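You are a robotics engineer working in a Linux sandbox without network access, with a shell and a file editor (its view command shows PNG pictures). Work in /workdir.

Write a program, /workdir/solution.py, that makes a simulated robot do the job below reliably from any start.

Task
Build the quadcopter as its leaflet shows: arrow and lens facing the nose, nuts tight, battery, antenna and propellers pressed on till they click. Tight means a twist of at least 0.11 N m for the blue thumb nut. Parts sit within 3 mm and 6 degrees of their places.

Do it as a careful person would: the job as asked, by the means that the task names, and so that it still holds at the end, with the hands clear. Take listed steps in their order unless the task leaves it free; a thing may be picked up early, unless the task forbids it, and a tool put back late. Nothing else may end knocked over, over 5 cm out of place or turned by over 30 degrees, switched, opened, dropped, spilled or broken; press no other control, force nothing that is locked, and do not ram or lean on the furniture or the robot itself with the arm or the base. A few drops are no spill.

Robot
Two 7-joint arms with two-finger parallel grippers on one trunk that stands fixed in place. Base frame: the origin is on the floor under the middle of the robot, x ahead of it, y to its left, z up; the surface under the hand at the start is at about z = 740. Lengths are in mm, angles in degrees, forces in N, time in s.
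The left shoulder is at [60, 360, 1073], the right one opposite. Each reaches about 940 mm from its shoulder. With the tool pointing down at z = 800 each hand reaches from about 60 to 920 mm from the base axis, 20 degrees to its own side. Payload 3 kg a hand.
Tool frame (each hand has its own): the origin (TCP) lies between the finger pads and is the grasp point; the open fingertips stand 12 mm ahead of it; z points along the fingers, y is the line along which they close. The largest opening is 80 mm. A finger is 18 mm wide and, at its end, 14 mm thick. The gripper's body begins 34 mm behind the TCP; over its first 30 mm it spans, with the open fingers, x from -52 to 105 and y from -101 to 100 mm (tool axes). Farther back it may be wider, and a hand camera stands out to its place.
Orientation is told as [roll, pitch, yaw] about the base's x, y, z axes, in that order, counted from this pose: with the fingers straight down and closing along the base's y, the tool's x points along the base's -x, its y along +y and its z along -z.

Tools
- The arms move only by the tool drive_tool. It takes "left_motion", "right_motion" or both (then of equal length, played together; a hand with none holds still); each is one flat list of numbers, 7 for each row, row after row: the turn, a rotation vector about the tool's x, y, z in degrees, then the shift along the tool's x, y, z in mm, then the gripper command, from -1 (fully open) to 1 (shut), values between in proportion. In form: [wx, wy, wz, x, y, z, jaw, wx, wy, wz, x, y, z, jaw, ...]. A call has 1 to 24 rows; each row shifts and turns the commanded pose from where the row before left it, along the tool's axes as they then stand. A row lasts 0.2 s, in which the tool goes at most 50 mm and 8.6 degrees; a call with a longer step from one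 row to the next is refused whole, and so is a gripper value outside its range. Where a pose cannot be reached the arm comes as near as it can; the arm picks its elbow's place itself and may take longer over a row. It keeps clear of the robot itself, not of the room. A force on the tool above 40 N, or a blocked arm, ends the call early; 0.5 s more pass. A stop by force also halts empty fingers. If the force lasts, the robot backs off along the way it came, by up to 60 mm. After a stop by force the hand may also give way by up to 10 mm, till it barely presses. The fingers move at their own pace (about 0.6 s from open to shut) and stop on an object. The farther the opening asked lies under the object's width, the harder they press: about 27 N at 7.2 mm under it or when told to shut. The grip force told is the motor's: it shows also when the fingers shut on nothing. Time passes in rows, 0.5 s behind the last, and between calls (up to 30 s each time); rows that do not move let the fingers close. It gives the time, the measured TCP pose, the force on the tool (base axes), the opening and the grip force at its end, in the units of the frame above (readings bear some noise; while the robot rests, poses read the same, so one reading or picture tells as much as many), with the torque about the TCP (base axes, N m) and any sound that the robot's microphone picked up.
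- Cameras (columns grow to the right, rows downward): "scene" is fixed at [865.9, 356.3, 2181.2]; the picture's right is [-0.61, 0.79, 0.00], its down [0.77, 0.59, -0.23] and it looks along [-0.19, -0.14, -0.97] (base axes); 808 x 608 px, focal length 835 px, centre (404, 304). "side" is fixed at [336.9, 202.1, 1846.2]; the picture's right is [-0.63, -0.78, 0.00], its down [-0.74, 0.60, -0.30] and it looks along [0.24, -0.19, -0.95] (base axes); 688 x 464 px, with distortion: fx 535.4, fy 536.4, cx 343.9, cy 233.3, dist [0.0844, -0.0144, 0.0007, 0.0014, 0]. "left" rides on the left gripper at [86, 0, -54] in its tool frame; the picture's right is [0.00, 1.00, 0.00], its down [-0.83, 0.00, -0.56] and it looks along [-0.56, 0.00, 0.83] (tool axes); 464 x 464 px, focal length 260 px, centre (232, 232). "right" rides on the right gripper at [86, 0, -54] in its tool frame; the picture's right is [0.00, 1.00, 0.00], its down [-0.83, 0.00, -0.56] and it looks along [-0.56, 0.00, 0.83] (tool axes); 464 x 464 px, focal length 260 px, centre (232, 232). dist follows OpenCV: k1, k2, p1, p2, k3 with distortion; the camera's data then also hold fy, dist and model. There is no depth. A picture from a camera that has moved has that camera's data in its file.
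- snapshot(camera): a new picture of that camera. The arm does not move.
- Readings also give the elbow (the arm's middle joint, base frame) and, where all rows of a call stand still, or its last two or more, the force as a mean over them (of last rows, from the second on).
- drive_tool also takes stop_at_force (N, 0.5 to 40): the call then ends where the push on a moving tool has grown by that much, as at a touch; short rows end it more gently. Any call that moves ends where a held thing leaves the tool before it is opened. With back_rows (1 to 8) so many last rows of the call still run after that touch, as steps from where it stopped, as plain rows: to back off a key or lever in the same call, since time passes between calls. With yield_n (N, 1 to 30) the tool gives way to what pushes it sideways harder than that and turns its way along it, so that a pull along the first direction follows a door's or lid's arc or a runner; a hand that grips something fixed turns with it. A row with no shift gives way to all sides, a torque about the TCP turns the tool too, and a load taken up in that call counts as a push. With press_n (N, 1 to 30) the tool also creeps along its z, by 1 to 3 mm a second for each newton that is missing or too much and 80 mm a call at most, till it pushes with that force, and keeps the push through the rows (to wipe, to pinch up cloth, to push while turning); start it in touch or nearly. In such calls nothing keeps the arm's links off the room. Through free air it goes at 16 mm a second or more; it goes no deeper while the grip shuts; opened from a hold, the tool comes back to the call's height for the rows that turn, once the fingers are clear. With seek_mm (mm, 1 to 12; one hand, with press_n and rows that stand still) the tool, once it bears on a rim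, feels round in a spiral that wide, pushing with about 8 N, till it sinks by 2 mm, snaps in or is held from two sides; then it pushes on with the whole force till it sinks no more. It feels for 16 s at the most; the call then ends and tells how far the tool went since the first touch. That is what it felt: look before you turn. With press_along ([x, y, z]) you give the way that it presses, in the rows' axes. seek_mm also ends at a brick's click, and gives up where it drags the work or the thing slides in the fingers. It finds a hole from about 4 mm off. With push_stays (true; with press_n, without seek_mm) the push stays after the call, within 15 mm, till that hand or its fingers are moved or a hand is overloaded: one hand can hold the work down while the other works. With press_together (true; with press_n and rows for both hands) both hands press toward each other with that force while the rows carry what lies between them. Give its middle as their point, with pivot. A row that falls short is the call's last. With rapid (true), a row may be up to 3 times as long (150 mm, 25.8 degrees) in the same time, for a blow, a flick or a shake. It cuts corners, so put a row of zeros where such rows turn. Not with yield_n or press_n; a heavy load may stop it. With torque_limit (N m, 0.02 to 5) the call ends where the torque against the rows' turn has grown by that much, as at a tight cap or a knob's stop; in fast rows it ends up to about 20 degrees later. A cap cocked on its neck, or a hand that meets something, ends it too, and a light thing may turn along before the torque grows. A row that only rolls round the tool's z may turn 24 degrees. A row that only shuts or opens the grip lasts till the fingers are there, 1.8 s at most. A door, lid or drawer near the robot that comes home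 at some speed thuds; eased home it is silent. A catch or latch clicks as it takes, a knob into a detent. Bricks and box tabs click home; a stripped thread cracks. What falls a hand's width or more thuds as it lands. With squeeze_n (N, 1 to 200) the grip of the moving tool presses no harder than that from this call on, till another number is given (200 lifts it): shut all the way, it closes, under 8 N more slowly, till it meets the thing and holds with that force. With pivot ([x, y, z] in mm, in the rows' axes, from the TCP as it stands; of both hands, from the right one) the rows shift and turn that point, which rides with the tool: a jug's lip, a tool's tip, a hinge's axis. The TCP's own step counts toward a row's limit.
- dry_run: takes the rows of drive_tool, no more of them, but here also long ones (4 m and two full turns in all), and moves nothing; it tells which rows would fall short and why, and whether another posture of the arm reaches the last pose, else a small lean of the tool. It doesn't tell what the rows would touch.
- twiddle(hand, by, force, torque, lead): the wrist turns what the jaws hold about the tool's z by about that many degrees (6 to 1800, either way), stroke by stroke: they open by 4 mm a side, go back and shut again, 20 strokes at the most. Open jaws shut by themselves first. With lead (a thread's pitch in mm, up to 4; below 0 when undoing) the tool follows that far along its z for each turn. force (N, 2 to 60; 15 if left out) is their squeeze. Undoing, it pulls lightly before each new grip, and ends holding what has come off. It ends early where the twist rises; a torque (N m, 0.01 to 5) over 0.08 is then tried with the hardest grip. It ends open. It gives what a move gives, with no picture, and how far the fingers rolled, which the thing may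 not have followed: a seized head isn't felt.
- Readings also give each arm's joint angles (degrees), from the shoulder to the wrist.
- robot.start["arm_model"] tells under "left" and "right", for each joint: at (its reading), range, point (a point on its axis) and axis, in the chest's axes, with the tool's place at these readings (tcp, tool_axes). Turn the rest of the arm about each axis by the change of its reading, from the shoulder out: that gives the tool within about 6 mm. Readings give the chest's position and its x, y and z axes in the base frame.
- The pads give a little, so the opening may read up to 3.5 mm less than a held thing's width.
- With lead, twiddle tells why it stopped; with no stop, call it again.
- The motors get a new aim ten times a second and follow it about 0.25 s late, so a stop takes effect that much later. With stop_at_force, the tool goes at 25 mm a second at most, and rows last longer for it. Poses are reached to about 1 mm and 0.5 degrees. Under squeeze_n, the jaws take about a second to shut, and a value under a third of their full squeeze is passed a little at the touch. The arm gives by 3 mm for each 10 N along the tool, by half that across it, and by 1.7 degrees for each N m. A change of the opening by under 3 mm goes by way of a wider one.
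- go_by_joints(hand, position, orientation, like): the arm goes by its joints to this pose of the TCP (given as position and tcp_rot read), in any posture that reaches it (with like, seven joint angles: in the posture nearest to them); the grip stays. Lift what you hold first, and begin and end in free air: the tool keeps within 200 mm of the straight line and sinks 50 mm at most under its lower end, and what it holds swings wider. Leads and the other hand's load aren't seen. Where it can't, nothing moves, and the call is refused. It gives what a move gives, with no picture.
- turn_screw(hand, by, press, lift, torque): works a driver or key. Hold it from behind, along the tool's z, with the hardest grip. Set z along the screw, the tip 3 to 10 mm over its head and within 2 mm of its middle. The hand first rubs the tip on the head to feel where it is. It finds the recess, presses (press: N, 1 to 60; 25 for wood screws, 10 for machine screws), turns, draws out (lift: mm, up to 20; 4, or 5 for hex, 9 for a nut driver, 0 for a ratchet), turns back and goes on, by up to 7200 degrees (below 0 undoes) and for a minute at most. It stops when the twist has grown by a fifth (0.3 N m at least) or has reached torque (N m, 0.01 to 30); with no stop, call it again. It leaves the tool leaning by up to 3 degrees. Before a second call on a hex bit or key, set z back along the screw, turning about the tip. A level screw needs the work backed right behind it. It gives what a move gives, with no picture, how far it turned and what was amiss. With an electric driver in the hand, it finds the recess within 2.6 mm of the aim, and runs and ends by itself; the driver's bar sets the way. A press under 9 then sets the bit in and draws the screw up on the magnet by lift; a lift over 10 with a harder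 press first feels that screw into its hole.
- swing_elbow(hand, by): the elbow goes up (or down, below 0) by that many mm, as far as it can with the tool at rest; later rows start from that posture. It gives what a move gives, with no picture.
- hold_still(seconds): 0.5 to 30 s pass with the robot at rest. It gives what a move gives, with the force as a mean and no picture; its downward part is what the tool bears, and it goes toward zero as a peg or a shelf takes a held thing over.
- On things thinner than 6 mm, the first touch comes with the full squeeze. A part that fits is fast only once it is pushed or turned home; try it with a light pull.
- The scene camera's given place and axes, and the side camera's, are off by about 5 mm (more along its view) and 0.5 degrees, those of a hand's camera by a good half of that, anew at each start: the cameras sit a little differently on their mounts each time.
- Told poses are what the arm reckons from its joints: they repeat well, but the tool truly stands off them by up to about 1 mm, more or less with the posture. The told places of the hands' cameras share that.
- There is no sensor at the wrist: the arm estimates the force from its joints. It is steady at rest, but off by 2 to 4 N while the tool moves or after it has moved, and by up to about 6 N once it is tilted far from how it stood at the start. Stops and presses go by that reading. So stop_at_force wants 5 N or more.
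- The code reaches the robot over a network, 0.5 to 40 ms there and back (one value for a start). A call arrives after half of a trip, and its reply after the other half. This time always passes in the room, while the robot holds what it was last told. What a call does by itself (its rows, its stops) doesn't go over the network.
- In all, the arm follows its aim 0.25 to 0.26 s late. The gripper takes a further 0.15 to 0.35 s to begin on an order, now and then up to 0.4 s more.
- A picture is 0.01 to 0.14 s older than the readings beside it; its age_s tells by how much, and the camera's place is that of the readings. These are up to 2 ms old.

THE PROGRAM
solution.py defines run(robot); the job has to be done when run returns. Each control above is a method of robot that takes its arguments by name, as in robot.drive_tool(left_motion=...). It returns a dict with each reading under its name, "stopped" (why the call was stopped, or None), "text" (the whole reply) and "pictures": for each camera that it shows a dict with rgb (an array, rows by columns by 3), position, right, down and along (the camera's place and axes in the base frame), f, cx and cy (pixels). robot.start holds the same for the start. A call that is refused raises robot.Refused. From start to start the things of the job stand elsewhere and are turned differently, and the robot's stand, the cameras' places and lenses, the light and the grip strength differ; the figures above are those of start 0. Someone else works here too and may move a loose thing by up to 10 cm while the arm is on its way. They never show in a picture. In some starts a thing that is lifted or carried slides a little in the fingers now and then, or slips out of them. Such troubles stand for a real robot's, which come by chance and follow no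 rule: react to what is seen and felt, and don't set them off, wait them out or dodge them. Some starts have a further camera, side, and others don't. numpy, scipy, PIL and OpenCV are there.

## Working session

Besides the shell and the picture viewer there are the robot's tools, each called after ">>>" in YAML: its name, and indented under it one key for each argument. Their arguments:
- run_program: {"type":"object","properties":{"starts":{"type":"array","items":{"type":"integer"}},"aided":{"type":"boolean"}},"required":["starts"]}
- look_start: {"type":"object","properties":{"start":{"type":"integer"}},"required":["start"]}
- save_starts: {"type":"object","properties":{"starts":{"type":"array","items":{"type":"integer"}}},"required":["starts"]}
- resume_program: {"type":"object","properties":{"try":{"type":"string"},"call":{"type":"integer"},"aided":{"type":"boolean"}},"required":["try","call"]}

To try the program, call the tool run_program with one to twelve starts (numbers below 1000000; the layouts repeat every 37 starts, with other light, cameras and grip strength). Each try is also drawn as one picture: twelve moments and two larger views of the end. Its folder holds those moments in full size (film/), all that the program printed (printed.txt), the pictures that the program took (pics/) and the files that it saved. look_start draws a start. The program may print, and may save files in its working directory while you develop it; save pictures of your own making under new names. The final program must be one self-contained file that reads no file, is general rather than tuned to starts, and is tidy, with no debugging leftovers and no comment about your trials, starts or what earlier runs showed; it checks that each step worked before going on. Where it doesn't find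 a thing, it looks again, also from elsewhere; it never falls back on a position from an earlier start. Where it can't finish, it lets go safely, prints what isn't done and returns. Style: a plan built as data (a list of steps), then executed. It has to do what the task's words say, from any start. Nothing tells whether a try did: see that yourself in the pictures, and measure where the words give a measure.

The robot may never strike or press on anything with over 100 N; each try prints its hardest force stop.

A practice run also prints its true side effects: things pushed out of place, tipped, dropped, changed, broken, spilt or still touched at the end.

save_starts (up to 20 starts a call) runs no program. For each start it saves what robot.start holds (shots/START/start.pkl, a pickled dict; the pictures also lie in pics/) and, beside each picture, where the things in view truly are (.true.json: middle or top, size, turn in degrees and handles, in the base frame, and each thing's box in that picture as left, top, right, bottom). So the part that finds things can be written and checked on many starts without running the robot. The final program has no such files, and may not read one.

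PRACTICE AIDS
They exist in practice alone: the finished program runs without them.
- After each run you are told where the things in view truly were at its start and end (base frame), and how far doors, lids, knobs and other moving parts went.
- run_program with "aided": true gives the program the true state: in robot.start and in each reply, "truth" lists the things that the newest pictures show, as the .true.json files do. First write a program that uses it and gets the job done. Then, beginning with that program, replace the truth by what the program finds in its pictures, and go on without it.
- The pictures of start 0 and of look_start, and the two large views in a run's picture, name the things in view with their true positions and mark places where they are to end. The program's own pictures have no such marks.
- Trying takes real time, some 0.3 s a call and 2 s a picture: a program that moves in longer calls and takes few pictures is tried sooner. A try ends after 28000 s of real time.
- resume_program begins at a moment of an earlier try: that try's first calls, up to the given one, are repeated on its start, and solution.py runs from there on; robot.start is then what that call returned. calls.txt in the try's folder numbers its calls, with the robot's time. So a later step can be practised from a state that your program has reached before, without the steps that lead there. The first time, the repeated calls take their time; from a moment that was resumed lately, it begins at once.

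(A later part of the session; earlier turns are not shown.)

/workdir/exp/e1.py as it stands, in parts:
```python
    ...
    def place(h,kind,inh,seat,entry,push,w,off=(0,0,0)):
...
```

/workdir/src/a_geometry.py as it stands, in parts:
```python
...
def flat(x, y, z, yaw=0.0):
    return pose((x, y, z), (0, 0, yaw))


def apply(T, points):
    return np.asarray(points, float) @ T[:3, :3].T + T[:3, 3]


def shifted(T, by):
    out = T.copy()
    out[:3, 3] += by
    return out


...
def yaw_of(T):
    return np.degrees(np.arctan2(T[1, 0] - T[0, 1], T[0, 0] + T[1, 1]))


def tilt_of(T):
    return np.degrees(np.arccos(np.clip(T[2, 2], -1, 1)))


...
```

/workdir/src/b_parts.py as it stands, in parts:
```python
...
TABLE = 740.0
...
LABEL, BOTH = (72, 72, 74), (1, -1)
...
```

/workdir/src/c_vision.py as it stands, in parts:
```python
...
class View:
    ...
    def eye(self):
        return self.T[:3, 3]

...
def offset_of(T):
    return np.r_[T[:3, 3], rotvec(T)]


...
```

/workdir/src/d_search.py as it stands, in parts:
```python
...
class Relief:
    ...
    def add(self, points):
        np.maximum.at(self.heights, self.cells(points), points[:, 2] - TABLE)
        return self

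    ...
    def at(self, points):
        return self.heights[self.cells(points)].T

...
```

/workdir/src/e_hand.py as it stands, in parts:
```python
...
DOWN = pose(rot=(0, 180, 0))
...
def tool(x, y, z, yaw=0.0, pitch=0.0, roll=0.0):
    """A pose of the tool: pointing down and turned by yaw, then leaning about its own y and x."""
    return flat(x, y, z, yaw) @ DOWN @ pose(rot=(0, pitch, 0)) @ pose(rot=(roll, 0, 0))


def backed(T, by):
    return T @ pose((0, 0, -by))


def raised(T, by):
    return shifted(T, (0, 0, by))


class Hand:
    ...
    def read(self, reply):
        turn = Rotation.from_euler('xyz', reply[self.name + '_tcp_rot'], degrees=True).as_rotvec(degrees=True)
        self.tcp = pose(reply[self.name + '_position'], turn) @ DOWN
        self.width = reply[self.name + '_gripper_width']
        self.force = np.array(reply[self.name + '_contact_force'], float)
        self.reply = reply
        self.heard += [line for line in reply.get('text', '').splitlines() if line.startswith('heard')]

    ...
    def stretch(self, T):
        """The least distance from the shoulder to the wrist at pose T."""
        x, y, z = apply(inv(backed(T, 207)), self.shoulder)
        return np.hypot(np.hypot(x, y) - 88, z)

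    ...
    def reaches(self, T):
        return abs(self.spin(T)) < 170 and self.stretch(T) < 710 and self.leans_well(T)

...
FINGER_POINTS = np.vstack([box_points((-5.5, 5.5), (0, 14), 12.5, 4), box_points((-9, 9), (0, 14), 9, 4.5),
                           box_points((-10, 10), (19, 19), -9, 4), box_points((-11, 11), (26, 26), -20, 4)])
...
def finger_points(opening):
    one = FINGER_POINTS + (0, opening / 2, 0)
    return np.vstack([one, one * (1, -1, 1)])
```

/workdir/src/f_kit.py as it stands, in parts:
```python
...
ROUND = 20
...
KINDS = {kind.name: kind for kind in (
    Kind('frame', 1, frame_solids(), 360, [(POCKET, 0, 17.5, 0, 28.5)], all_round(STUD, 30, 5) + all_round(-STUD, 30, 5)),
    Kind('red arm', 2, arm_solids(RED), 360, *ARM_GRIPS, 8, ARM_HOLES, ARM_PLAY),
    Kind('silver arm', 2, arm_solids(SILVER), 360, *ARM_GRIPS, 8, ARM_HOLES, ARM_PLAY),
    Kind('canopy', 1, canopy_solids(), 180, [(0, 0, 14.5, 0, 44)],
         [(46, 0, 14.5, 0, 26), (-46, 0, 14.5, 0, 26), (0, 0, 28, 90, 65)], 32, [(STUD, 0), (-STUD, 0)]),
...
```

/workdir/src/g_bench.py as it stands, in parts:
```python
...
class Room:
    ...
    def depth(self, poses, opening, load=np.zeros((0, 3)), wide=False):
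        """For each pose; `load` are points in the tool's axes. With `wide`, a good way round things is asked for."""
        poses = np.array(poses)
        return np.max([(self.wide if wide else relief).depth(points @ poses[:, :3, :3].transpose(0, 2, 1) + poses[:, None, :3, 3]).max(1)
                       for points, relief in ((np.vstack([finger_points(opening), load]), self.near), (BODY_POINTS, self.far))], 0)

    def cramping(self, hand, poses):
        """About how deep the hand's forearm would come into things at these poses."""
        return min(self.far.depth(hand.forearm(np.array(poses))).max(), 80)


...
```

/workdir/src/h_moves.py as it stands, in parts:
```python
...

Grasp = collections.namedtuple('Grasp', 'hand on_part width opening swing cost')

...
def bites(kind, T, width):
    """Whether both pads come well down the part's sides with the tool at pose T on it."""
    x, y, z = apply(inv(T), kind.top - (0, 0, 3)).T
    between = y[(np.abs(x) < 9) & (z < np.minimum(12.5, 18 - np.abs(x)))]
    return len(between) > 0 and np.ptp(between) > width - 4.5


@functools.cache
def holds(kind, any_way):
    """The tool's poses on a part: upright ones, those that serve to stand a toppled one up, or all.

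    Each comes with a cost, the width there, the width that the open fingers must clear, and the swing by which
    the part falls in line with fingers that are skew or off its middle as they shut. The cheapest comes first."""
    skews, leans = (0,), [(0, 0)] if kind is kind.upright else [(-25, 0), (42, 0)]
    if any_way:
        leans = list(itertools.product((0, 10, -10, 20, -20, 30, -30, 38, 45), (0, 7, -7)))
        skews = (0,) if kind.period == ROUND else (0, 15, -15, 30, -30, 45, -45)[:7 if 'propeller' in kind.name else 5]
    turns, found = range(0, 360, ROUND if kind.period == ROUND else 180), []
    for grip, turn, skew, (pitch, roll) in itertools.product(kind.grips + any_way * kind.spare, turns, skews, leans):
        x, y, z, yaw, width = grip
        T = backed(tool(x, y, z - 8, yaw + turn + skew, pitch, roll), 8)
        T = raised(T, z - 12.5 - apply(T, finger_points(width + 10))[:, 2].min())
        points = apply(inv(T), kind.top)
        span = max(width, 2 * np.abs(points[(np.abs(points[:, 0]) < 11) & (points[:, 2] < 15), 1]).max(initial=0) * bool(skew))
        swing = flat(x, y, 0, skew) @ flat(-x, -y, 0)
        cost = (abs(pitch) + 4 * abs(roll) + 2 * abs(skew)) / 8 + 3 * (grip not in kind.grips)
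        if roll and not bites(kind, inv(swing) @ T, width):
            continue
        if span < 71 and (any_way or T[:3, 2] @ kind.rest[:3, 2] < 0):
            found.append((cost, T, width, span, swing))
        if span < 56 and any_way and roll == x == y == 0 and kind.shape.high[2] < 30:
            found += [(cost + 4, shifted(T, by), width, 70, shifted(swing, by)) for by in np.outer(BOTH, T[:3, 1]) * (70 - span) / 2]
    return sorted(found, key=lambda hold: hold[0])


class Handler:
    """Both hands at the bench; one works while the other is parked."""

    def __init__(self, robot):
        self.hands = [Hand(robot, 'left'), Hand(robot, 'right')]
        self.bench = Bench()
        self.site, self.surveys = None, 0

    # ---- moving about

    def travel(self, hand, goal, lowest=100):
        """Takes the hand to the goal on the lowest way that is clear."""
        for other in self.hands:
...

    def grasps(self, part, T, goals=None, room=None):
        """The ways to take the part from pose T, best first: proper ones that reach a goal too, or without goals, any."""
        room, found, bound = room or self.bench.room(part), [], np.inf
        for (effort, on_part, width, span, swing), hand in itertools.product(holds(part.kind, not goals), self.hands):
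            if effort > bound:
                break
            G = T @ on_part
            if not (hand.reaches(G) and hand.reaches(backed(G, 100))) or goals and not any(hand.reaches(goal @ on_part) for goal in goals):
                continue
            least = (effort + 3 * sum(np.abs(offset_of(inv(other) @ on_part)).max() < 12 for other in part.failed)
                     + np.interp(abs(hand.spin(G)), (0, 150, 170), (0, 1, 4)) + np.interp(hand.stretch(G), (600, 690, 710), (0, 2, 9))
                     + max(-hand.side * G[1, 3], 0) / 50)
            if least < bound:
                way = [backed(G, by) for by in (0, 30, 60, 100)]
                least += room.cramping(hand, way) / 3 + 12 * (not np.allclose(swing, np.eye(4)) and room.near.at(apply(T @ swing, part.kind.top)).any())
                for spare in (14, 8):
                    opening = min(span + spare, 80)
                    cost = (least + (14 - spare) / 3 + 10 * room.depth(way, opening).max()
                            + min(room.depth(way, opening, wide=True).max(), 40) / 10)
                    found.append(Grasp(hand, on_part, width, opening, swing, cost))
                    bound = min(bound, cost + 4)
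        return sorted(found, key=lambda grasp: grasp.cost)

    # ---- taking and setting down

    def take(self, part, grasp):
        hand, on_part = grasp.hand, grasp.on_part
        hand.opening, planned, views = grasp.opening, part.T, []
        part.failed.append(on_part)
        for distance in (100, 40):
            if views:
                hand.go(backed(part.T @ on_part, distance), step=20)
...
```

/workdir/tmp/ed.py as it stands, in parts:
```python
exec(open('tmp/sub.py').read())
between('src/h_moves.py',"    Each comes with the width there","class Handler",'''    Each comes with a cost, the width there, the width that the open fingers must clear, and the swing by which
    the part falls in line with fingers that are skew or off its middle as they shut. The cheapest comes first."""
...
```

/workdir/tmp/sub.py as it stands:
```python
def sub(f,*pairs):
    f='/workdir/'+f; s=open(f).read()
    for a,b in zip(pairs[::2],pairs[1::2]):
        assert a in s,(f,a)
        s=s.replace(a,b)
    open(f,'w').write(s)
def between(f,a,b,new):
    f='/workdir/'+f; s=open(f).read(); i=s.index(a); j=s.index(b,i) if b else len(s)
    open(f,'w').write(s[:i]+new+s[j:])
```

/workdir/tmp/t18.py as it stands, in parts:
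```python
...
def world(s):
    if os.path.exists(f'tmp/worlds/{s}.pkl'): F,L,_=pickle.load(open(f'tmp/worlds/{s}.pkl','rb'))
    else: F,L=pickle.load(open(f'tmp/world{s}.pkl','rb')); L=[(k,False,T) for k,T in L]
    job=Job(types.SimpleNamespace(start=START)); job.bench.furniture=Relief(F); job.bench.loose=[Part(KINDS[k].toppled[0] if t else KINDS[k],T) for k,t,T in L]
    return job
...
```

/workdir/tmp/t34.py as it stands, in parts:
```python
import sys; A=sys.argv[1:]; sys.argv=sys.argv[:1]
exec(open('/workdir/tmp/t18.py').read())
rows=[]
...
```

View /workdir/tmp/sheet.png

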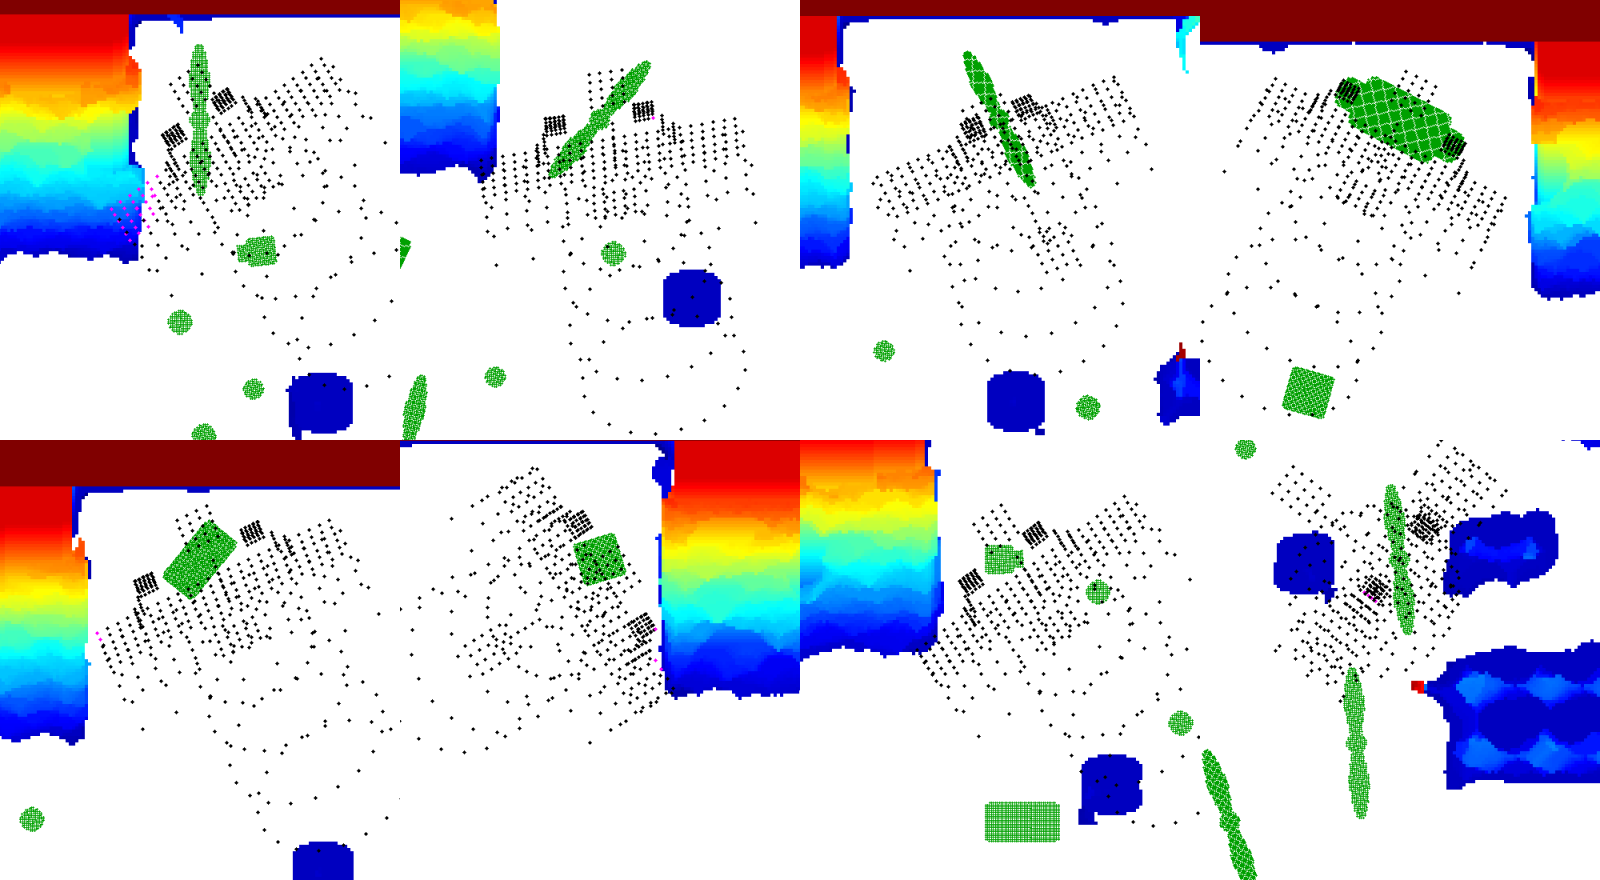

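```bash
cd /workdir; cp -r src tmp/src_2000; python - <<'E'
exec(open('/workdir/tmp/sub.py').read())
between('src/h_moves.py',"@functools.cache\ndef holds","class Handler:",'''@functools.cache
def holds(kind, any_way):
    """The tool's poses on a part: upright ones, those that serve to stand a toppled one up, or all.

    Each comes with a cost and the width there. The cheapest comes first."""
    leans = [(0, 0)] if kind is kind.upright else [(-25, 0), (42, 0)]
    if any_way:
        leans = list(itertools.product((0, 10, -10, 20, -20, 30, -30, 38, 45), (0, 7, -7)))
    turns, found = range(0, 360, ROUND if kind.period == ROUND else 180), []
    for grip, turn, (pitch, roll) in itertools.product(kind.grips + any_way * kind.spare, turns, leans):
        x, y, z, yaw, width = grip
        T = backed(tool(x, y, z - 8, yaw + turn, pitch, roll), 8)
        T = raised(T, z - 12.5 - apply(T, finger_points(width + 10))[:, 2].min())
        if (any_way or T[:3, 2] @ kind.rest[:3, 2] < 0) and (not roll or bites(kind, T, width)):
            found.append(((abs(pitch) + 4 * abs(roll)) / 8 + 3 * (grip not in kind.grips), T, width))
    return sorted(found, key=lambda hold: hold[0])


def beside(part):
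    """Poses and openings at which the side of a finger stands next to the part, and the way in which it faces the part."""
    for yaw, pitch in itertools.product(range(0, 360, 15), (0, 15, -15, 30, -30, 38, 45)):
        T = backed(tool(0, 0, 6, 0, pitch), 8)
        T = raised(T, 2.5 - apply(T, FINGER_POINTS)[:, 2].min())
        axes = flat(*part.T[:2, 3], TABLE, yaw)
        x, y, z = apply(inv(axes) @ part.T, part.kind.top).T
        for along in np.arange(-45, 46, 15):
            band = np.abs(x - along + (z - 6) * np.tan(np.radians(pitch))) < 14 / np.cos(np.radians(pitch))
            for sense, (opening, face) in itertools.product(BOTH, ((0, 14), (80, -40), (80, 54))) if x.min() < along < x.max() and band.any() else ():
                yield axes @ shifted(T, (along, sense * ((sense * y[band]).min() - 7 - face), 0)), opening, sense * axes[:3, 1]


def pushed(part, pushes, length):
    """About where the part comes to lie after each push, given as the tool's pose, its opening and its way."""
    plane, shape = np.array([1, 1j, 0]), part.kind.shape
    normals, foot = (shape.left + shape.right) @ plane, shape.points[shape.points[:, 2] < 1] @ plane
    rim = np.flatnonzero((np.abs(normals) > 0.5) & (shape.points[:, 2] < 10))
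    rim, middle, spread = rim[::len(rim) // 200 + 1], foot.mean(), 0.6 * foot.var()
    tips, sides, halves, ways = np.array([(apply(G, (0, 0, 8)) @ plane, G[:3, 1] @ plane, opening / 2, way @ plane) for G, opening, way in pushes]).T
    turns = np.full(len(pushes), part.T[:3, 0] @ plane)
    places = part.T[:3, 3] @ plane + turns * middle
    for gone in np.arange(0, length, 2):
        arms = np.outer(turns, shape.points[rim] @ plane - middle)
        seen = (arms + (places - tips - gone * ways)[:, None]) / sides[:, None]
        touch = (np.abs(seen.imag) < 10) & (np.abs(np.abs(seen.real) - halves.real[:, None] - 7) < 7)
        arm = (arms * touch).sum(1) / np.maximum(touch.sum(1), 1)
        normal = -np.exp(1j * np.angle(turns * (touch @ normals[rim])))
        force = normal + 0.6 * ways
        spin = (force * arm.conj()).imag / spread
        size = 2.2 * touch.any(1) * np.maximum((ways / normal).real, 0) / np.maximum(((force + 1j * spin * arm) / normal).real, 0.5)
        places, turns = places + size * force, turns * np.exp(1j * size * spin)
    return [flat(place.real, place.imag, TABLE, np.angle(turn, deg=True)) for place, turn in zip(places - turns * middle, turns)]


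''')
between('src/h_moves.py',"    def grasps(self","    # ---- taking and setting down",'''    def strain(self, hand, G):
        """What it costs to have the hand at pose G, near the ends of its reach or across the other hand's side."""
        return (np.interp(abs(hand.spin(G)), (0, 150, 170), (0, 1, 4)) + np.interp(hand.stretch(G), (600, 690, 710), (0, 2, 9))
                + max(-hand.side * G[1, 3], 0) / 50)

    def grasps(self, part, T, goals=None, room=None):
        """The ways to take the part from pose T, best first: proper ones that reach a goal too, or without goals, any."""
        room, found, bound = room or self.bench.room(part), [], np.inf
        for (effort, on_part, width), hand in itertools.product(holds(part.kind, not goals), self.hands):
            if effort > bound:
                break
            G = T @ on_part
            if not (hand.reaches(G) and hand.reaches(backed(G, 100))) or goals and not any(hand.reaches(goal @ on_part) for goal in goals):
                continue
            least = effort + 4 * sum(np.abs(offset_of(inv(other) @ on_part)).max() < 12 for other in part.failed) + self.strain(hand, G)
            if least < bound:
                way = [backed(G, by) for by in (0, 30, 60, 100)]
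                least += room.cramping(hand, way) / 3
                for spare in (14, 8):
                    opening = min(width + spare, 80)
                    cost = (least + (14 - spare) / 3 + 10 * room.depth(way, opening).max()
                            + min(room.depth(way, opening, wide=True).max(), 40) / 10)
                    found.append(Grasp(hand, on_part, width, opening, cost))
                    bound = min(bound, cost + 4)
        return sorted(found, key=lambda grasp: grasp.cost)

    def best_push(self, part):
        """The push with the side of a finger after which the part would be easiest to take, or None."""
        whole, room, starts = self.bench.room(), self.bench.room(part), []
        for (G, opening, way), hand in itertools.product(beside(part), self.hands):
            if hand.reaches(G) and hand.reaches(backed(G, 70)):
                starts.append((tilt_of(G @ DOWN) / 16 + self.strain(hand, G) / 2, hand, G, opening, way))
        options = []
        for cost, hand, G, opening, way in sorted(starts, key=lambda start: start[0]):
            approach = [backed(G, by) for by in (0, 30, 70)]
            cost += 10 * whole.depth(approach, opening).max()
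            if cost < 60 and len(options) < 900:
                cost += room.cramping(hand, approach) / 3 + min(room.depth(approach, opening, wide=True).max(), 40) / 10
                options += [(cost, hand, G, opening, apply(flat(0, 0, 0, turn), way)) for turn in (0, 35, -35)]
        ends = {}
        for length in (20, 35, 50, 80) * bool(options):
            for (cost, hand, G, opening, way), T in zip(options, pushed(part, [option[2:] for option in options], length)):
                key = tuple(np.rint(np.r_[T[:2, 3] / 20, yaw_of(T) % part.kind.period / 15]))
                if hand.reaches(shifted(G, length * way)) and not room.near.at(apply(T, part.kind.top)).any():
                    ends.setdefault(key, []).append(Push(hand, G, opening, length * way, T, cost + length / 50))
        best = None
        for pushes in ends.values():
            for push in sorted(pushes, key=lambda push: push.cost)[:4]:
                cost = push.cost + np.linalg.norm((push.end - self.site)[:2, 3]) / 40
                if best is None or cost < best.cost:
                    cost += 10 * room.depth([shifted(push.start, share * push.way) for share in (0.3, 0.65, 1)], push.opening).max()
                if best is None or cost < best.cost:
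                    cost += np.mean([min([60] + [grasp.cost for grasp in self.grasps(part, push.end @ flat(0, 0, 0, turn), room=room)]) for turn in (-12, 12)])
                    if best is None or cost < best.cost:
                        best = push._replace(cost=cost)
        return best

''')
sub('src/h_moves.py',"'hand on_part width opening swing cost')","'hand on_part width opening cost')\nPush = collections.namedtuple('Push', 'hand start opening way end cost')")
E
cat > tmp/t35.py <<'E'
import sys; A=sys.argv[1:]; sys.argv=sys.argv[:1]
exec(open('/workdir/tmp/t18.py').read())
for w,x,y in zip(A[::3],A[1::3],A[2::3]):
    job=world(w); part=min(job.bench.loose,key=lambda p:np.linalg.norm(p.T[:2,3]-(float(x),float(y)))); job.site=flat(440,0,740)
    job.bench.loose=[p for p in job.bench.loose if list(KINDS).index(p.kind.name)>=5 or p is part]
    print(w,part.kind.name,offset_of(part.T).round())
    for _ in range(4):
        g=job.grasps(part,part.T); c=g[0].cost if g else 999; print('   grasp %.0f'%c)
        if c<18: break
        t=time.time(); p=job.best_push(part)
        if not p: print('   no push'); break
        print('   push %.0f'%p.cost,p.hand.name,'lean %d yaw %d open %d'%(tilt_of(p.start@DOWN),yaw_of(p.start@DOWN),p.opening),p.start[:2,3].round(),p.way.round(),'->',offset_of(p.end).round(),'%.1fs'%(time.time()-t)); part.T=p.end
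E
python tmp/t35.py 21 911 -319 14 934 -244 8 911 -351 18 933 364 25 934 -316 16 899 197 11 919 -177 4 846 -487 3 812 -271
```

```text
21 orange propeller [ 911. -319.  740.    0.    0.    1.]
   grasp 879
   push 78 right lean 30 yaw 75 open 0 [ 831. -318.] [19.  7.  0.] -> [ 913. -319.  740.    0.    0.  -26.] 3.5s
   grasp 1710
   push 82 right lean 44 yaw -165 open 80 [ 929. -403.] [ 7. 19.  0.] -> [ 913. -319.  740.    0.    0.   -9.] 3.0s
   grasp 1142
   push 79 right lean 30 yaw 59 open 80 [ 803. -277.] [  8. -18.   0.] -> [ 914. -319.  740.    0.    0.   17.] 2.3s
   grasp 642
   push 76 right lean 0 yaw 119 open 80 [ 812. -378.] [20. -2.  0.] -> [ 914. -319.  740.    0.    0.   17.] 2.8s
14 green propeller [ 934. -244.  740.    0.    0.  139.]
   grasp 999
   push 36 right lean 15 yaw 45 open 80 [ 848. -161.] [  9. -49.   0.] -> [ 934. -245.  740.   -0.   -0. -165.] 2.1s
   grasp 16
8 orange propeller [ 911. -351.  740.    0.    0.   26.]
   grasp 11
18 canopy [933. 364. 740.   0.   0.  63.]
   grasp 18
25 battery [ 934. -316.  740.    0.    0.  141.]
   grasp 1964
   push 75 right lean 30 yaw -15 open 80 [ 881. -381.] [ 5. 19.  0.] -> [ 935. -314.  740.    0.    0.  135.] 2.0s
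   grasp 999
   push 74 right lean 15 yaw 75 open 80 [ 841. -307.] [ 13. -15.   0.] -> [ 935. -314.  740.    0.    0.  135.] 1.6s
   grasp 999
   push 74 right lean 15 yaw 75 open 80 [ 841. -307.] [ 13. -15.   0.] -> [ 935. -314.  740.    0.    0.  135.] 1.6s
   grasp 999
   push 74 right lean 15 yaw 75 open 80 [ 841. -307.] [ 13. -15.   0.] -> [ 935. -314.  740.    0.    0.  135.] 1.6s
16 flight controller [ 899.  197.  740.   -0.   -0. -163.]
   grasp 1592
   push 75 left lean 0 yaw -105 open 80 [822. 233.] [ 13. -15.   0.] -> [ 907.  193.  740.   -0.   -0. -161.] 1.7s
   grasp 1794
   push 76 left lean 15 yaw -90 open 80 [825. 210.] [16. 11.  0.] -> [ 907.  193.  740.   -0.   -0. -162.] 1.4s
   grasp 1784
   push 76 left lean 15 yaw -90 open 80 [826. 210.] [16. 11.  0.] -> [ 908.  193.  740.   -0.   -0. -163.] 1.3s
   grasp 1784
   push 76 left lean 15 yaw -90 open 80 [827. 210.] [16. 11.  0.] -> [ 908.  192.  740.   -0.   -0. -163.] 1.3s
11 camera [ 919. -177.  740.    0.    0.  -88.]
   grasp 291
   push 76 right lean 30 yaw 75 open 80 [ 842. -176.] [ 13. -15.   0.] -> [ 919. -177.  740.    0.    0.  -88.] 0.7s
   grasp 291
   push 76 right lean 30 yaw 75 open 80 [ 842. -176.] [ 13. -15.   0.] -> [ 919. -177.  740.    0.    0.  -88.] 0.7s
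   grasp 291
   push 76 right lean 30 yaw 75 open 80 [ 842. -176.] [ 13. -15.   0.] -> [ 919. -177.  740.    0.    0.  -88.] 0.7s
   grasp 291
   push 76 right lean 30 yaw 75 open 80 [ 842. -176.] [ 13. -15.   0.] -> [ 919. -177.  740.    0.    0.  -88.] 0.7s
4 orange propeller [ 846. -487.  740.    0.    0.    7.]
   grasp 116
   push 78 right lean 15 yaw 29 open 80 [ 766. -434.] [18. -8.  0.] -> [ 846. -487.  740.    0.    0.   17.] 3.9s
   grasp 90
   push 56 right lean 15 yaw 75 open 80 [ 808. -444.] [ 13. -15.   0.] -> [ 847. -488.  740.    0.    0.  -10.] 5.3s
   grasp 48
   push 54 right lean 0 yaw 29 open 80 [ 771. -416.] [18. -8.  0.] -> [ 847. -488.  740.    0.    0.   -8.] 5.1s
   grasp 79
   push 54 right lean 15 yaw 45 open 80 [ 750. -430.] [20. -3.  0.] -> [ 849. -488.  740.    0.    0.  -37.] 3.8s
3 green propeller [ 812. -271.  740.    0.    0.  162.]
   grasp 111
   push 18 right lean 0 yaw 59 open 0 [ 736. -244.] [ 15. -32.   0.] -> [ 812. -271.  740.   -0.   -0. -157.] 11.6s
   grasp 5
```

```bash
cd /workdir; python - <<'E'
exec(open('/workdir/tmp/sub.py').read())
between('src/h_moves.py',"    def best_push(self","    # ---- taking and setting down",'''    def pushes(self, part):
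        """The pushes that the hands can give the part with the side of a finger, with what their first pose costs."""
        whole, room, options = self.bench.room(), self.bench.room(part), []
        for (G, opening, way), hand in itertools.product(beside(part), self.hands):
            approach = [backed(G, by) for by in (0, 30, 70)]
            if hand.reaches(G) and hand.reaches(approach[-1]):
                cost = tilt_of(G @ DOWN) / 16 + self.strain(hand, G) / 2 + 10 * whole.depth(approach, opening).max()
                if cost < 120:
                    cost += room.cramping(hand, approach) / 3 + min(room.depth(approach, opening, wide=True).max(), 40) / 10
                    options += [(cost, hand, G, opening, apply(flat(0, 0, 0, turn), way)) for turn in (0, 35, -35)]
        return [Push(hand, G, opening, length * way, T, cost + length / 50) for length in (20, 35, 50, 80) if options
                for (cost, hand, G, opening, way), T in zip(options, pushed(part, [option[2:] for option in options], length))
                if hand.reaches(shifted(G, length * way)) and not room.near.at(apply(T, part.kind.top)).any()]

    def best_push(self, part, bound):
        """The push after which the part would be easiest to take, if both together cost less than the bound."""
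        room, best, seen = self.bench.room(part), None, set()
        for push in sorted(self.pushes(part), key=lambda push: push.cost):
            end = tuple(np.rint(np.r_[push.end[:2, 3] / 20, yaw_of(push.end) % part.kind.period / 15]))
            cost = push.cost + (np.linalg.norm((push.end - self.site)[:2, 3]) - np.linalg.norm((part.T - self.site)[:2, 3]) + 80) / 20
            if end in seen or cost > bound:
                continue
            depth = room.depth([shifted(push.start, share * push.way) for share in (0, 0.3, 0.65, 1)], push.opening)
            if depth.max() < depth[0] + 0.5:
                seen.add(end)
                for turn in (0, -12, 12):
                    if cost < bound:
                        cost += min([200] + [grasp.cost for grasp in self.grasps(part, push.end @ flat(0, 0, 0, turn), room=room)]) / 3
                if cost < bound:
                    best, bound = push._replace(cost=cost), cost
        return best

''')
sub('tmp/t35.py',"job.best_push(part)","job.best_push(part,min(c,400))")
E
python tmp/t35.py 21 911 -319 14 934 -244 25 934 -316 16 899 197 > tmp/o1.txt 2>&1 & python tmp/t35.py 11 919 -177 4 846 -487 3 812 -271 ; wait; cat tmp/o1.txt
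```

```text
11 camera [ 919. -177.  740.    0.    0.  -88.]
   grasp 291
   push 182 right lean 30 yaw 75 open 80 [ 842. -176.] [19. -5.  0.] -> [ 925. -177.  740.    0.    0.  -68.] 0.9s
   grasp 130
   no push
4 orange propeller [ 846. -487.  740.    0.    0.    7.]
   grasp 116
   push 58 right lean 0 yaw -120 open 80 [ 818. -436.] [  8. -18.   0.] -> [ 846. -488.  740.    0.    0.  -17.] 5.5s
   grasp 39
   no push
3 green propeller [ 812. -271.  740.    0.    0.  162.]
   grasp 111
   push 10 right lean 0 yaw 59 open 0 [ 736. -244.] [ 15. -32.   0.] -> [ 812. -271.  740.   -0.   -0. -157.] 12.9s
   grasp 5
21 orange propeller [ 911. -319.  740.    0.    0.    1.]
   grasp 879
   push 208 right lean 30 yaw 75 open 0 [ 831. -318.] [19.  7.  0.] -> [ 913. -319.  740.    0.    0.  -26.] 3.5s
   grasp 1710
   push 211 right lean 30 yaw 29 open 80 [ 908. -380.] [-18.   8.   0.] -> [ 913. -319.  740.    0.    0.  -26.] 2.7s
   grasp 1710
   push 211 right lean 30 yaw 29 open 80 [ 908. -380.] [-18.   8.   0.] -> [ 913. -319.  740.    0.    0.  -26.] 2.9s
   grasp 1710
   push 211 right lean 30 yaw 29 open 80 [ 908. -380.] [-18.   8.   0.] -> [ 913. -319.  740.    0.    0.  -26.] 3.9s
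14 green propeller [ 934. -244.  740.    0.    0.  139.]
   grasp 999
   push 25 right lean 15 yaw 45 open 80 [ 848. -161.] [  9. -49.   0.] -> [ 934. -245.  740.   -0.   -0. -165.] 3.4s
   grasp 16
25 battery [ 934. -316.  740.    0.    0.  141.]
   grasp 1964
   push 66 right lean 44 yaw -150 open 80 [ 930. -320.] [ -4. -50.   0.] -> [ 939. -339.  740.   -0.   -0. -164.] 3.7s
   grasp 16
16 flight controller [ 899.  197.  740.   -0.   -0. -163.]
   grasp 1592
   push 207 left lean 0 yaw -105 open 80 [822. 233.] [ 13. -15.   0.] -> [ 907.  193.  740.   -0.   -0. -161.] 1.8s
   grasp 1794
   push 207 left lean 15 yaw -90 open 80 [825. 210.] [16. 11.  0.] -> [ 907.  193.  740.   -0.   -0. -162.] 1.4s
   grasp 1784
   push 207 left lean 15 yaw -90 open 80 [826. 210.] [16. 11.  0.] -> [ 908.  193.  740.   -0.   -0. -163.] 1.4s
   grasp 1784
   push 207 left lean 15 yaw -90 open 80 [827. 210.] [16. 11.  0.] -> [ 908.  192.  740.   -0.   -0. -163.] 1.5s
```

```bash
cd /workdir; cat > tmp/t36.py <<'E'
import sys; A=sys.argv[1:]; sys.argv=sys.argv[:1]
exec(open('/workdir/tmp/t18.py').read())
def beside(part):
    for yaw, pitch in itertools.product(range(0, 360, 10), (0, 15, -15, 30, -30, 38, 45)):
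        T = backed(tool(0, 0, 6, 0, pitch), 8)
        T = raised(T, 2.5 - apply(T, FINGER_POINTS)[:, 2].min())
        axes = flat(*part.T[:2, 3], TABLE, yaw)
        x, y, z = apply(inv(axes) @ part.T, part.kind.top).T
        for along in np.linspace(x.min()-3,x.max()+3,7):
            band = np.abs(x - along + (z - 6) * np.tan(np.radians(pitch))) < 14 / np.cos(np.radians(pitch))
            for sense, (opening, face) in itertools.product(BOTH, ((0, 14), (80, -40), (80, 54))) if band.any() else ():
                yield axes @ shifted(T, (along, sense * ((sense * y[band]).min() - 6 - face), 0)), opening, sense * axes[:3, 1]
sys.argv+=A
exec(open('/workdir/tmp/t35.py').read().split('\n',2)[2])
E
python tmp/t36.py 21 911 -319 16 899 197 > tmp/o1.txt 2>&1 & python tmp/t36.py 11 919 -177 4 846 -487 25 934 -316 ; wait; cat tmp/o1.txt
```

```text
11 camera [ 919. -177.  740.    0.    0.  -88.]
   grasp 291
   push 142 right lean 44 yaw -140 open 0 [ 878. -167.] [ 22. -27.   0.] -> [ 924. -178.  740.    0.    0.  -65.] 3.5s
   grasp 96
   no push
4 orange propeller [ 846. -487.  740.    0.    0.    7.]
   grasp 116
   push 69 right lean 0 yaw -120 open 80 [ 815. -439.] [  8. -18.   0.] -> [ 846. -488.  740.    0.    0.  -26.] 10.4s
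   grasp 13
25 battery [ 934. -316.  740.    0.    0.  141.]
   grasp 1964
   push 34 right lean 44 yaw -150 open 80 [ 930. -321.] [ -4. -50.   0.] -> [ 940. -340.  740.   -0.   -0. -166.] 5.0s
   grasp 16
21 orange propeller [ 911. -319.  740.    0.    0.    1.]
   grasp 879
   push 207 right lean 15 yaw 109 open 80 [ 808. -359.] [11. 16.  0.] -> [ 912. -319.  740.    0.    0.  -10.] 7.9s
   grasp 1162
   push 207 right lean 15 yaw 89 open 80 [ 822. -338.] [16. 11.  0.] -> [ 912. -319.  740.    0.    0.  -24.] 7.2s
   grasp 1584
   push 207 right lean 30 yaw 70 open 80 [ 795. -294.] [19. -7.  0.] -> [ 912. -319.  740.    0.    0.  -24.] 5.2s
   grasp 1584
   push 207 right lean 30 yaw 70 open 80 [ 795. -294.] [19. -7.  0.] -> [ 912. -319.  740.    0.    0.  -24.] 6.0s
16 flight controller [ 899.  197.  740.   -0.   -0. -163.]
   grasp 1592
   push 107 left lean 44 yaw 109 open 80 [879. 203.] [-33. -12.   0.] -> [ 873.  185.  740.   -0.   -0. -145.] 4.0s
   grasp 45
   no push
```

```bash
cd /workdir; grep -h -A7 "\] shift" runs/030_start21/log.txt runs/029_start*/log.txt runs/030_start14/log.txt runs/030_start25/log.txt runs/028_start16/log.txt | grep "shift\|shut\|held\|SETB" | cut -c1-150 | head -90
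```

```text
[102 169s] shift red arm left [ 45. -1.39 26.77 7.85 7.85 -89.75] 0.00 5.19
[109 181s] shut 27.00 28 [ 0.7 -0.1 0.8]
[110 181s] held [-0.34 0.2 -0.09 -0.03 0.02 -0.17] 0.68 [ 45.33 -1.56 26.61 7.84 7.93 -89.71]
[140 220s] shift silver arm right [ 45. 0. 26. -0. -0. -90.] 0.00 5.71
[148 236s] shut 27.00 28 [ 2.6 -1. -0.7]
[149 236s] held [-0.22 0.42 0.27 -0.27 0.14 -0.56] 0.67 [ 44.81 -0.78 26.64 -0.25 0.13 -89.49]
[179 274s] shift power board left [ 0. 12. 21.5 -0. -0. -90. ] 0.00 3.52
[187 289s] shut 25.80 27.20 [ 1. -0.7 2.6]
[188 289s] held [-0.04 0.09 0.11 -0.2 -0.04 0.04] 0.79 [ 0.36 11.83 21.66 -0.05 0.23 -90.39]
[242 363s] shift camera right [ -1.39 0. 23.77 0. -10. 0. ] 0.00 4.16
[250 377s] shut 21.30 21.70 [ 1.6 -0.1 -0.8]
[251 377s] held [ 0.43 0.52 0.23 -0.09 0.04 0.18] 0.64 [ -2.21 -0.24 23.19 0.36 -10.39 -0.18]
[558 872s] shift green propeller right [ -2.74 0. 14.93 0. -20. 0. ] 0.00 4.45
[565 882s] shut 14.80 15.80 [ 0.1 -0.7 -1.1]
[566 882s] held [-0.22 0.02 0.63 0.12 0.03 0.09] 0.64 [ -2.33 -0.29 14.22 0.17 -20.06 -0.07]
[595 918s] shift orange propeller right [ -3.65 -4.37 16.35 51.07 20.22 -115.27] 45.00 92.59
[603 939s] SETBACK the orange propeller is not where it was
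[603 939s] shift orange propeller right [ -4.93 0. 14.54 -58.6 0. 170.19] 0.00 7.44
[611 955s] shut 14.40 15.80 [ 0.6 -1.6 -2. ]
[612 955s] held [ 0.07 0.13 0.61 -0.05 -0.01 -0.01] 0.93 [ -4.99 0.23 13.5 58.6 -0.19 -170.19]
[39 55s] shift orange propeller right [ 3.46 2. 14.88 -7.85 29.31 29.31] 15.00 13.50
[47 99s] shut 14.80 17 [1. 0.5 1.5]
[48 99s] held [-0.71 -0.48 -1.63 0.54 0.63 10.03] 0.71 [ 4.87 1.84 16.78 -5.88 28.81 19.44]
[57 111s] shift camera right [ 4. 0. 24.08 0. 30. 0. ] 0.00 6.24
[64 122s] shut 21.60 21.70 [-0.5 1.3 1.2]
[65 122s] held [ 0.36 -0.23 0.01 0.16 -0. -0.14] 0.73 [ 2.97 0.26 24.61 -0.25 30.04 -0.03]
[39 53s] shift power board left [ -2.74 0. 15.13 0. -20. 0. ] 0.00 5.32
[47 98s] shut 53.00 52.80 [ 0.7 -0.6 -0.6]
[48 98s] held [-0.16 -0.18 -0.01 -0.13 0.02 0.07] 0.68 [ -2.6 0.09 14.74 0.23 -20.06 -0.43]
[57 111s] shift green propeller right [ 1.39 27.1 14.57 0. 10. 0. ] 0.00 6.38
[65 126s] shut 15.40 15.80 [-1.1 1.2 -1.3]
[66 126s] held [ 1.37 27.85 0.33 -0.36 0.22 1.67] 0.39 [-0.11 -0.26 13.84 0.25 9.52 -1.77]
[75 136s] shift flight controller left [ -4. 17.85 15.08 0. -30. 0. ] 0.00 13.77
[83 150s] shut 33.10 34.30 [ 0.9 0.2 -0.2]
[84 150s] held [ 0.31 17.25 1.17 0.52 0.1 -0.07] 0.82 [ -4.84 0.22 14.04 -0.59 -30.09 -0.02]
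[93 164s] shift nut right [ -3.76 -1.37 19.58 41.55 7.33 -155.05] 0.00 6.81
[102 180s] shut 17.50 18.30 [-0.6 -1.4 -0.2]
[103 180s] held [-0.05 -0.15 0.13 -0.04 0.01 -0. ] 0.64 [ -3.62 -1.33 20.42 41.27 7.58 -155.13]
[113 193s] shift camera right [ 6.53 -4.9 24.23 23.51 40.73 -56.77] 30.00 25.66
[121 205s] shut 31.70 29 [-0.5 -1.6 1.9]
[122 205s] held [ 0.86 0.6 -0.01 -0.69 -0.04 0.6 ] 0.77 [ 5.87 -5.94 23.89 24.67 41.07 -56.94]
[39 56s] shift orange propeller right [ 1.39 -0. 14.57 15.69 -0. 179.32] 0.00 4.25
[47 100s] shut 15.40 15.80 [ 1.3 -1.4 1.5]
[48 100s] held [ 0.24 0.31 0.98 -0.09 0.02 0.05] 0.80 [ 0.83 0.21 13.77 15.62 -0.17 179.06]
[57 113s] shift green propeller right [-0. -0. 13.8 0. -0. 15. ] 0.00 3.92
[64 123s] shut 15.00 17 [ 1.9 -1.9 -0.4]
[65 123s] held [ 0.18 0.48 0.04 -0.11 -0.07 0.33] 0.80 [-0.41 -0.2 14.01 0.03 0.04 14.41]
[74 135s] shift flight controller left [ 0. 4. 15.08 -23.51 -23.51 -87.75] 0.00 9.75
[82 148s] shut 33.20 34.30 [-0.3 0.1 0.5]
[83 148s] held [-0.68 0.18 0.06 -0.26 -0.05 -0.04] 0.82 [ 0.03 3.46 15.43 -23.32 -23.3 -87.82]
[92 162s] shift nut right [ -4. 0. 19.58 -46.59 0. 173.87] 0.00 6.52
[101 179s] shut 18.10 18.30 [-0.5 0.2 1.5]
[102 179s] held [-0.22 -0.31 0.18 0.05 0.01 -0. ] 0.72 [ -3.57 0.19 20. -46.72 -0.28 173.68]
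[111 191s] shift nut right [ 0.24 1.37 19.27 -6.98 8.32 79.78] 0.00 3.20
[118 203s] shut 17.70 18.30 [ 1.2 -1.3 1.1]
[119 203s] held [ 0.33 -0.06 -0. -0. 0. 0. ] 0.35 [ 0.25 1.42 19.61 -6.77 8.49 80.25]
[39 55s] shift silver arm left [-3.61 0. 15.07 0. 10. 0. ] 0.00 2.47
[46 94s] shut 14.00 14.50 [ 0.1 -0.2 0.8]
[47 94s] held [ 0.39 0.4 0.43 0.09 -0.39 -0.12] 0.63 [-3.51 -0.07 14.76 -0.22 10.76 0.25]
[56 104s] shift battery right [ 2.74 0. 20.63 0. 20. 0. ] 0.00 5.72
[64 120s] shut 29.70 30 [ 0.1 2.2 -0.9]
[65 120s] held [-0.07 0.17 0.5 -0.02 -0.19 0.09] 0.84 [ 2.5 0.06 19.58 0.08 20.16 0.2 ]
[74 132s] shift orange propeller right [ -1.34 0.36 14.57 -14.38 1.89 164.42] 0.00 6.77
[81 142s] shut 15.00 17 [-0.2 1.8 -0.4]
[82 142s] held [-0.19 0.35 0.35 -0.1 0.13 -0.56] 0.86 [ -1.99 0.47 14.03 -14.58 2.03 164.97]
[91 153s] shift green propeller right [ 3.28 4.66 16.35 -23.99 40.09 45.31] 30.00 32.14
[98 163s] shut 14.50 17 [-1.4 0.7 -0.5]
[99 163s] held [-0.39 -0.98 0.3 1.14 0.12 33.96] 0.93 [ 6.72 3.09 17.1 -11.79 44.59 12.8 ]
[108 178s] shift flight controller left [ 1.46 -5.46 14.23 29.36 38.26 -70.88] 15.00 17.63
[118 202s] shut 33.40 34.30 [ 0.6 0.6 -0.8]
[119 202s] held [ 0.23 0.06 -0. 0. -0. 15. ] 0.35 [ 0. -5.34 14.05 35.31 35.38 -84.97]
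[131 222s] shift flight controller left [-0. 0. 14. 0. -0. 0.] 0.00 0.33
[138 233s] shut 32.90 34.30 [ 1.6 -0.3 1.4]
[139 233s] held [-0.72 -0.04 -0.12 -0.09 -0.21 -0.12] 0.84 [ 0.79 -0.11 13.98 0.09 0.18 0.38]
[39 56s] shift red arm left [ 45. -1.39 26.77 7.85 7.85 -89.75] 0.00 5.18
[46 96s] shut 27.00 28 [ 0.8 -0.8 1.4]
[47 96s] held [-0.08 -0.05 0.25 -0.17 0.02 -0.19] 0.69 [ 45.4 -0.85 26.94 8.4 8.13 -89.64]
[56 107s] shift silver arm right [ 45. 0. 26. -0. -0. -90.] 0.00 5.73
[64 124s] shut 27.00 28 [ 3.2 -1.6 -0.6]
[65 124s] held [ 0.8 0.2 0.23 -0.21 0.14 -0.11] 0.67 [ 44.74 -0.39 26.2 0.04 0.18 -89.46]
[74 137s] shift orange propeller right [ -3.65 -4.37 16.35 51.07 20.22 -115.27] 45.00 53.18
[82 152s] shut 14.80 17 [-0.2 -1.7 0.6]
[83 152s] held [ 1.2 -1.6 0.51 -6.15 -1.57 21.35] 0.78 [ -4.86 -2.45 16.48 60.63 19. -135.7 ]
[94 173s] shift camera right [ -1.39 0. 23.77 0. -10. 0. ] 0.00 4.12
[102 184s] SETBACK the camera is not where it was
[102 184s] shift camera right [ -1.39 0. 23.77 -15.69 0. 179.32] 0.00 4.65
[109 197s] shut 21.30 21.70 [ 1.1 -0.6 -1.8]
[110 197s] held [ 0.05 -0.93 0.43 0.05 -0.05 -0.84] 0.67 [ -1.36 0.16 23.29 15.22 -0.12 -178.59]
[39 58s] shift silver arm left [ -5. 0. 14.3 -0. -0. -15. ] -15.00 5.24
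[45 95s] SETBACK the silver arm is not where it was
```

```bash
cd /workdir; python - <<'E'
exec(open('/workdir/tmp/sub.py').read())
between('src/h_moves.py',"@functools.cache\ndef holds","def pushed(",'''@functools.cache
def holds(kind, any_way):
    """The tool's poses on a part: upright ones, those that serve to stand a toppled one up, or all.

    Each comes with a cost, the width there, the width that the open fingers must clear, and the swing by which
    the part falls in line with fingers that are skew or off its middle as they shut. The cheapest comes first."""
    skews, leans = (0,), [(0, 0)] if kind is kind.upright else [(-25, 0), (42, 0)]
    if any_way:
        leans = list(itertools.product((0, 10, -10, 20, -20, 30, -30, 38, 45), (0, 7, -7)))
        skews = (0,) if kind.period == ROUND else (0, 15, -15, 30, -30, 45, -45)[:7 if 'propeller' in kind.name else 5]
    turns, found = range(0, 360, ROUND if kind.period == ROUND else 180), []
    for grip, turn, skew, (pitch, roll) in itertools.product(kind.grips + any_way * kind.spare, turns, skews, leans):
        x, y, z, yaw, width = grip
        T = backed(tool(x, y, z - 8, yaw + turn + skew, pitch, roll), 8)
        T = raised(T, z - 12.5 - apply(T, finger_points(width + 10))[:, 2].min())
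        points = apply(inv(T), kind.top)
        span = max(width, 2 * np.abs(points[(np.abs(points[:, 0]) < 11) & (points[:, 2] < 15), 1]).max(initial=0) * bool(skew))
        swing = flat(x, y, 0, skew) @ flat(-x, -y, 0)
        cost = (abs(pitch) + 4 * abs(roll) + 2 * abs(skew)) / 8 + 3 * (grip not in kind.grips)
        if roll and (skew or not bites(kind, T, width)):
            continue
        if span < 71 and (any_way or T[:3, 2] @ kind.rest[:3, 2] < 0):
            found.append((cost + 6 * bool(skew), T, width, span, swing))
        if span < 56 and any_way and roll == x == y == 0 and kind.shape.high[2] < 30:
            found += [(cost + 8, shifted(T, by), width, 70, shifted(swing, by)) for by in np.outer(BOTH, T[:3, 1]) * (70 - span) / 2]
    return sorted(found, key=lambda hold: hold[0])


def beside(part):
    """Poses and openings at which the side of a finger stands next to the part, and the way in which it faces the part."""
    for yaw, pitch in itertools.product(range(0, 360, 10), (0, 15, -15, 30, -30, 38, 45)):
        T = backed(tool(0, 0, 6, 0, pitch), 8)
        T = raised(T, 2 - apply(T, FINGER_POINTS)[:, 2].min())
        axes = flat(*part.T[:2, 3], TABLE, yaw)
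        x, y, z = apply(inv(axes) @ part.T, part.kind.top).T
        for along, sense in itertools.product(np.linspace(x.min(), x.max(), 9)[1:-1], BOTH):
            band = np.abs(x - along + (z - 6) * np.tan(np.radians(pitch))) < 14 / np.cos(np.radians(pitch))
            for opening, face in ((0, 14), (80, -40), (80, 54)) * bool(band.any()):
                yield axes @ shifted(T, (along, sense * ((sense * y[band]).min() - 7 - face), 0)), opening, sense * axes[:3, 1]


''')
between('src/h_moves.py',"    def grasps(self","    def pushes(self",'''    def grasps(self, part, T, goals=None, room=None, bound=np.inf):
        """The ways to take the part from pose T, best first: proper ones that reach a goal too, or without goals, any."""
        room, found = room or self.bench.room(part), []
        for (effort, on_part, width, span, swing), hand in itertools.product(holds(part.kind, not goals), self.hands):
            if effort > bound:
                break
            G = T @ on_part
            if not (hand.reaches(G) and hand.reaches(backed(G, 100))) or goals and not any(hand.reaches(goal @ on_part) for goal in goals):
                continue
            failures = sum(np.abs(offset_of(inv(other) @ on_part)).max() < 12 for other in part.failed)
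            least = effort + 3 * failures + self.strain(hand, G)
            if least < bound and least + 10 * room.depth([G], min(span + 8, 80))[0] < bound + 30:
                way = [backed(G, by) for by in (0, 30, 60, 100)]
                least += room.cramping(hand, way) / 3 + 12 * (not np.allclose(swing, np.eye(4)) and room.near.at(apply(T @ swing, part.kind.top)).any())
                for spare in (14, 8):
                    opening = min(span + spare, 80)
                    cost = (least + (14 - spare) / 3 + 10 * (1 + failures) * room.depth(way, opening).max()
                            + min(room.depth(way, opening, wide=True).max(), 40) / 10)
                    found.append(Grasp(hand, on_part, width, opening, swing, cost))
                    bound = min(bound, cost + 4)
        return sorted(found, key=lambda grasp: grasp.cost)

''')
sub('src/h_moves.py',"'hand on_part width opening cost')","'hand on_part width opening swing cost')",
"""                        cost += min([200] + [grasp.cost for grasp in self.grasps(part, push.end @ flat(0, 0, 0, turn), room=room)]) / 3
""","""                        after = self.grasps(part, push.end @ flat(0, 0, 0, turn), room=room, bound=min(3 * (bound - cost), 200))
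                        cost += (min(after[0].cost, 200) if after else 200) / 3
""",
"""            if hand.reaches(G) and hand.reaches(approach[-1]):
                cost = tilt_of(G @ DOWN) / 16 + self.strain(hand, G) / 2 + 10 * whole.depth(approach, opening).max()
                if cost < 120:
""","""            if hand.reaches(G) and hand.reaches(approach[-1]):
                cost = tilt_of(G @ DOWN) / 16 + self.strain(hand, G) / 2 + 10 * whole.depth(approach, opening).max()
                if cost < bound:
""","def pushes(self, part):","def pushes(self, part, bound):","self.pushes(part), key","self.pushes(part, bound - 8), key")
sub('tmp/t35.py',"min(c,400)","min(c,200)","c<18","c<16")
E
python tmp/t35.py 21 911 -319 14 934 -244 25 934 -316 16 899 197 > tmp/o1.txt 2>&1 & python tmp/t35.py 11 919 -177 4 846 -487 3 812 -271 18 933 364; wait; cat tmp/o1.txt
```

```text
11 camera [ 919. -177.  740.    0.    0.  -88.]
   grasp 53
   no push
4 orange propeller [ 846. -487.  740.    0.    0.    7.]
   grasp 48
   push 46 right lean 0 yaw 9 open 80 [ 790. -425.] [ 14. -14.   0.] -> [ 846. -487.  740.    0.    0.   25.] 8.5s
   grasp 40
   push 33 right lean 15 yaw 70 open 80 [ 808. -438.] [ 20. -29.   0.] -> [ 847. -489.  740.    0.    0.  -31.] 7.1s
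   grasp 15
3 green propeller [ 812. -271.  740.    0.    0.  162.]
   grasp 21
   push 11 right lean 0 yaw 70 open 80 [ 698. -234.] [ 20. -29.   0.] -> [ 813. -271.  740.   -0.   -0. -155.] 12.5s
   grasp 5
18 canopy [933. 364. 740.   0.   0.  63.]
   grasp 18
   no push
21 orange propeller [ 911. -319.  740.    0.    0.    1.]
   grasp 327
   push 179 right lean 30 yaw 80 open 0 [ 831. -320.] [ 14. -14.   0.] -> [ 914. -320.  740.    0.    0.   26.] 6.7s
   grasp 212
   push 176 right lean 15 yaw 100 open 80 [ 815. -330.] [18. -8.  0.] -> [ 915. -320.  740.    0.    0.   38.] 6.0s
   grasp 323
   push 174 right lean 0 yaw 109 open 80 [ 808. -370.] [11. 16.  0.] -> [ 915. -320.  740.    0.    0.   38.] 6.5s
   grasp 323
   push 174 right lean 0 yaw 109 open 80 [ 808. -370.] [11. 16.  0.] -> [ 915. -320.  740.    0.    0.   38.] 6.7s
14 green propeller [ 934. -244.  740.    0.    0.  139.]
   grasp 100
   push 25 right lean 15 yaw 50 open 80 [ 839. -170.] [ 13. -48.   0.] -> [ 934. -245.  740.   -0.   -0. -157.] 6.4s
   grasp 15
25 battery [ 934. -316.  740.    0.    0.  141.]
   grasp 201
   push 66 right lean 44 yaw -150 open 80 [ 930. -320.] [ -4. -50.   0.] -> [ 939. -339.  740.   -0.   -0. -164.] 4.9s
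   grasp 16
16 flight controller [ 899.  197.  740.   -0.   -0. -163.]
   grasp 61
   no push
```

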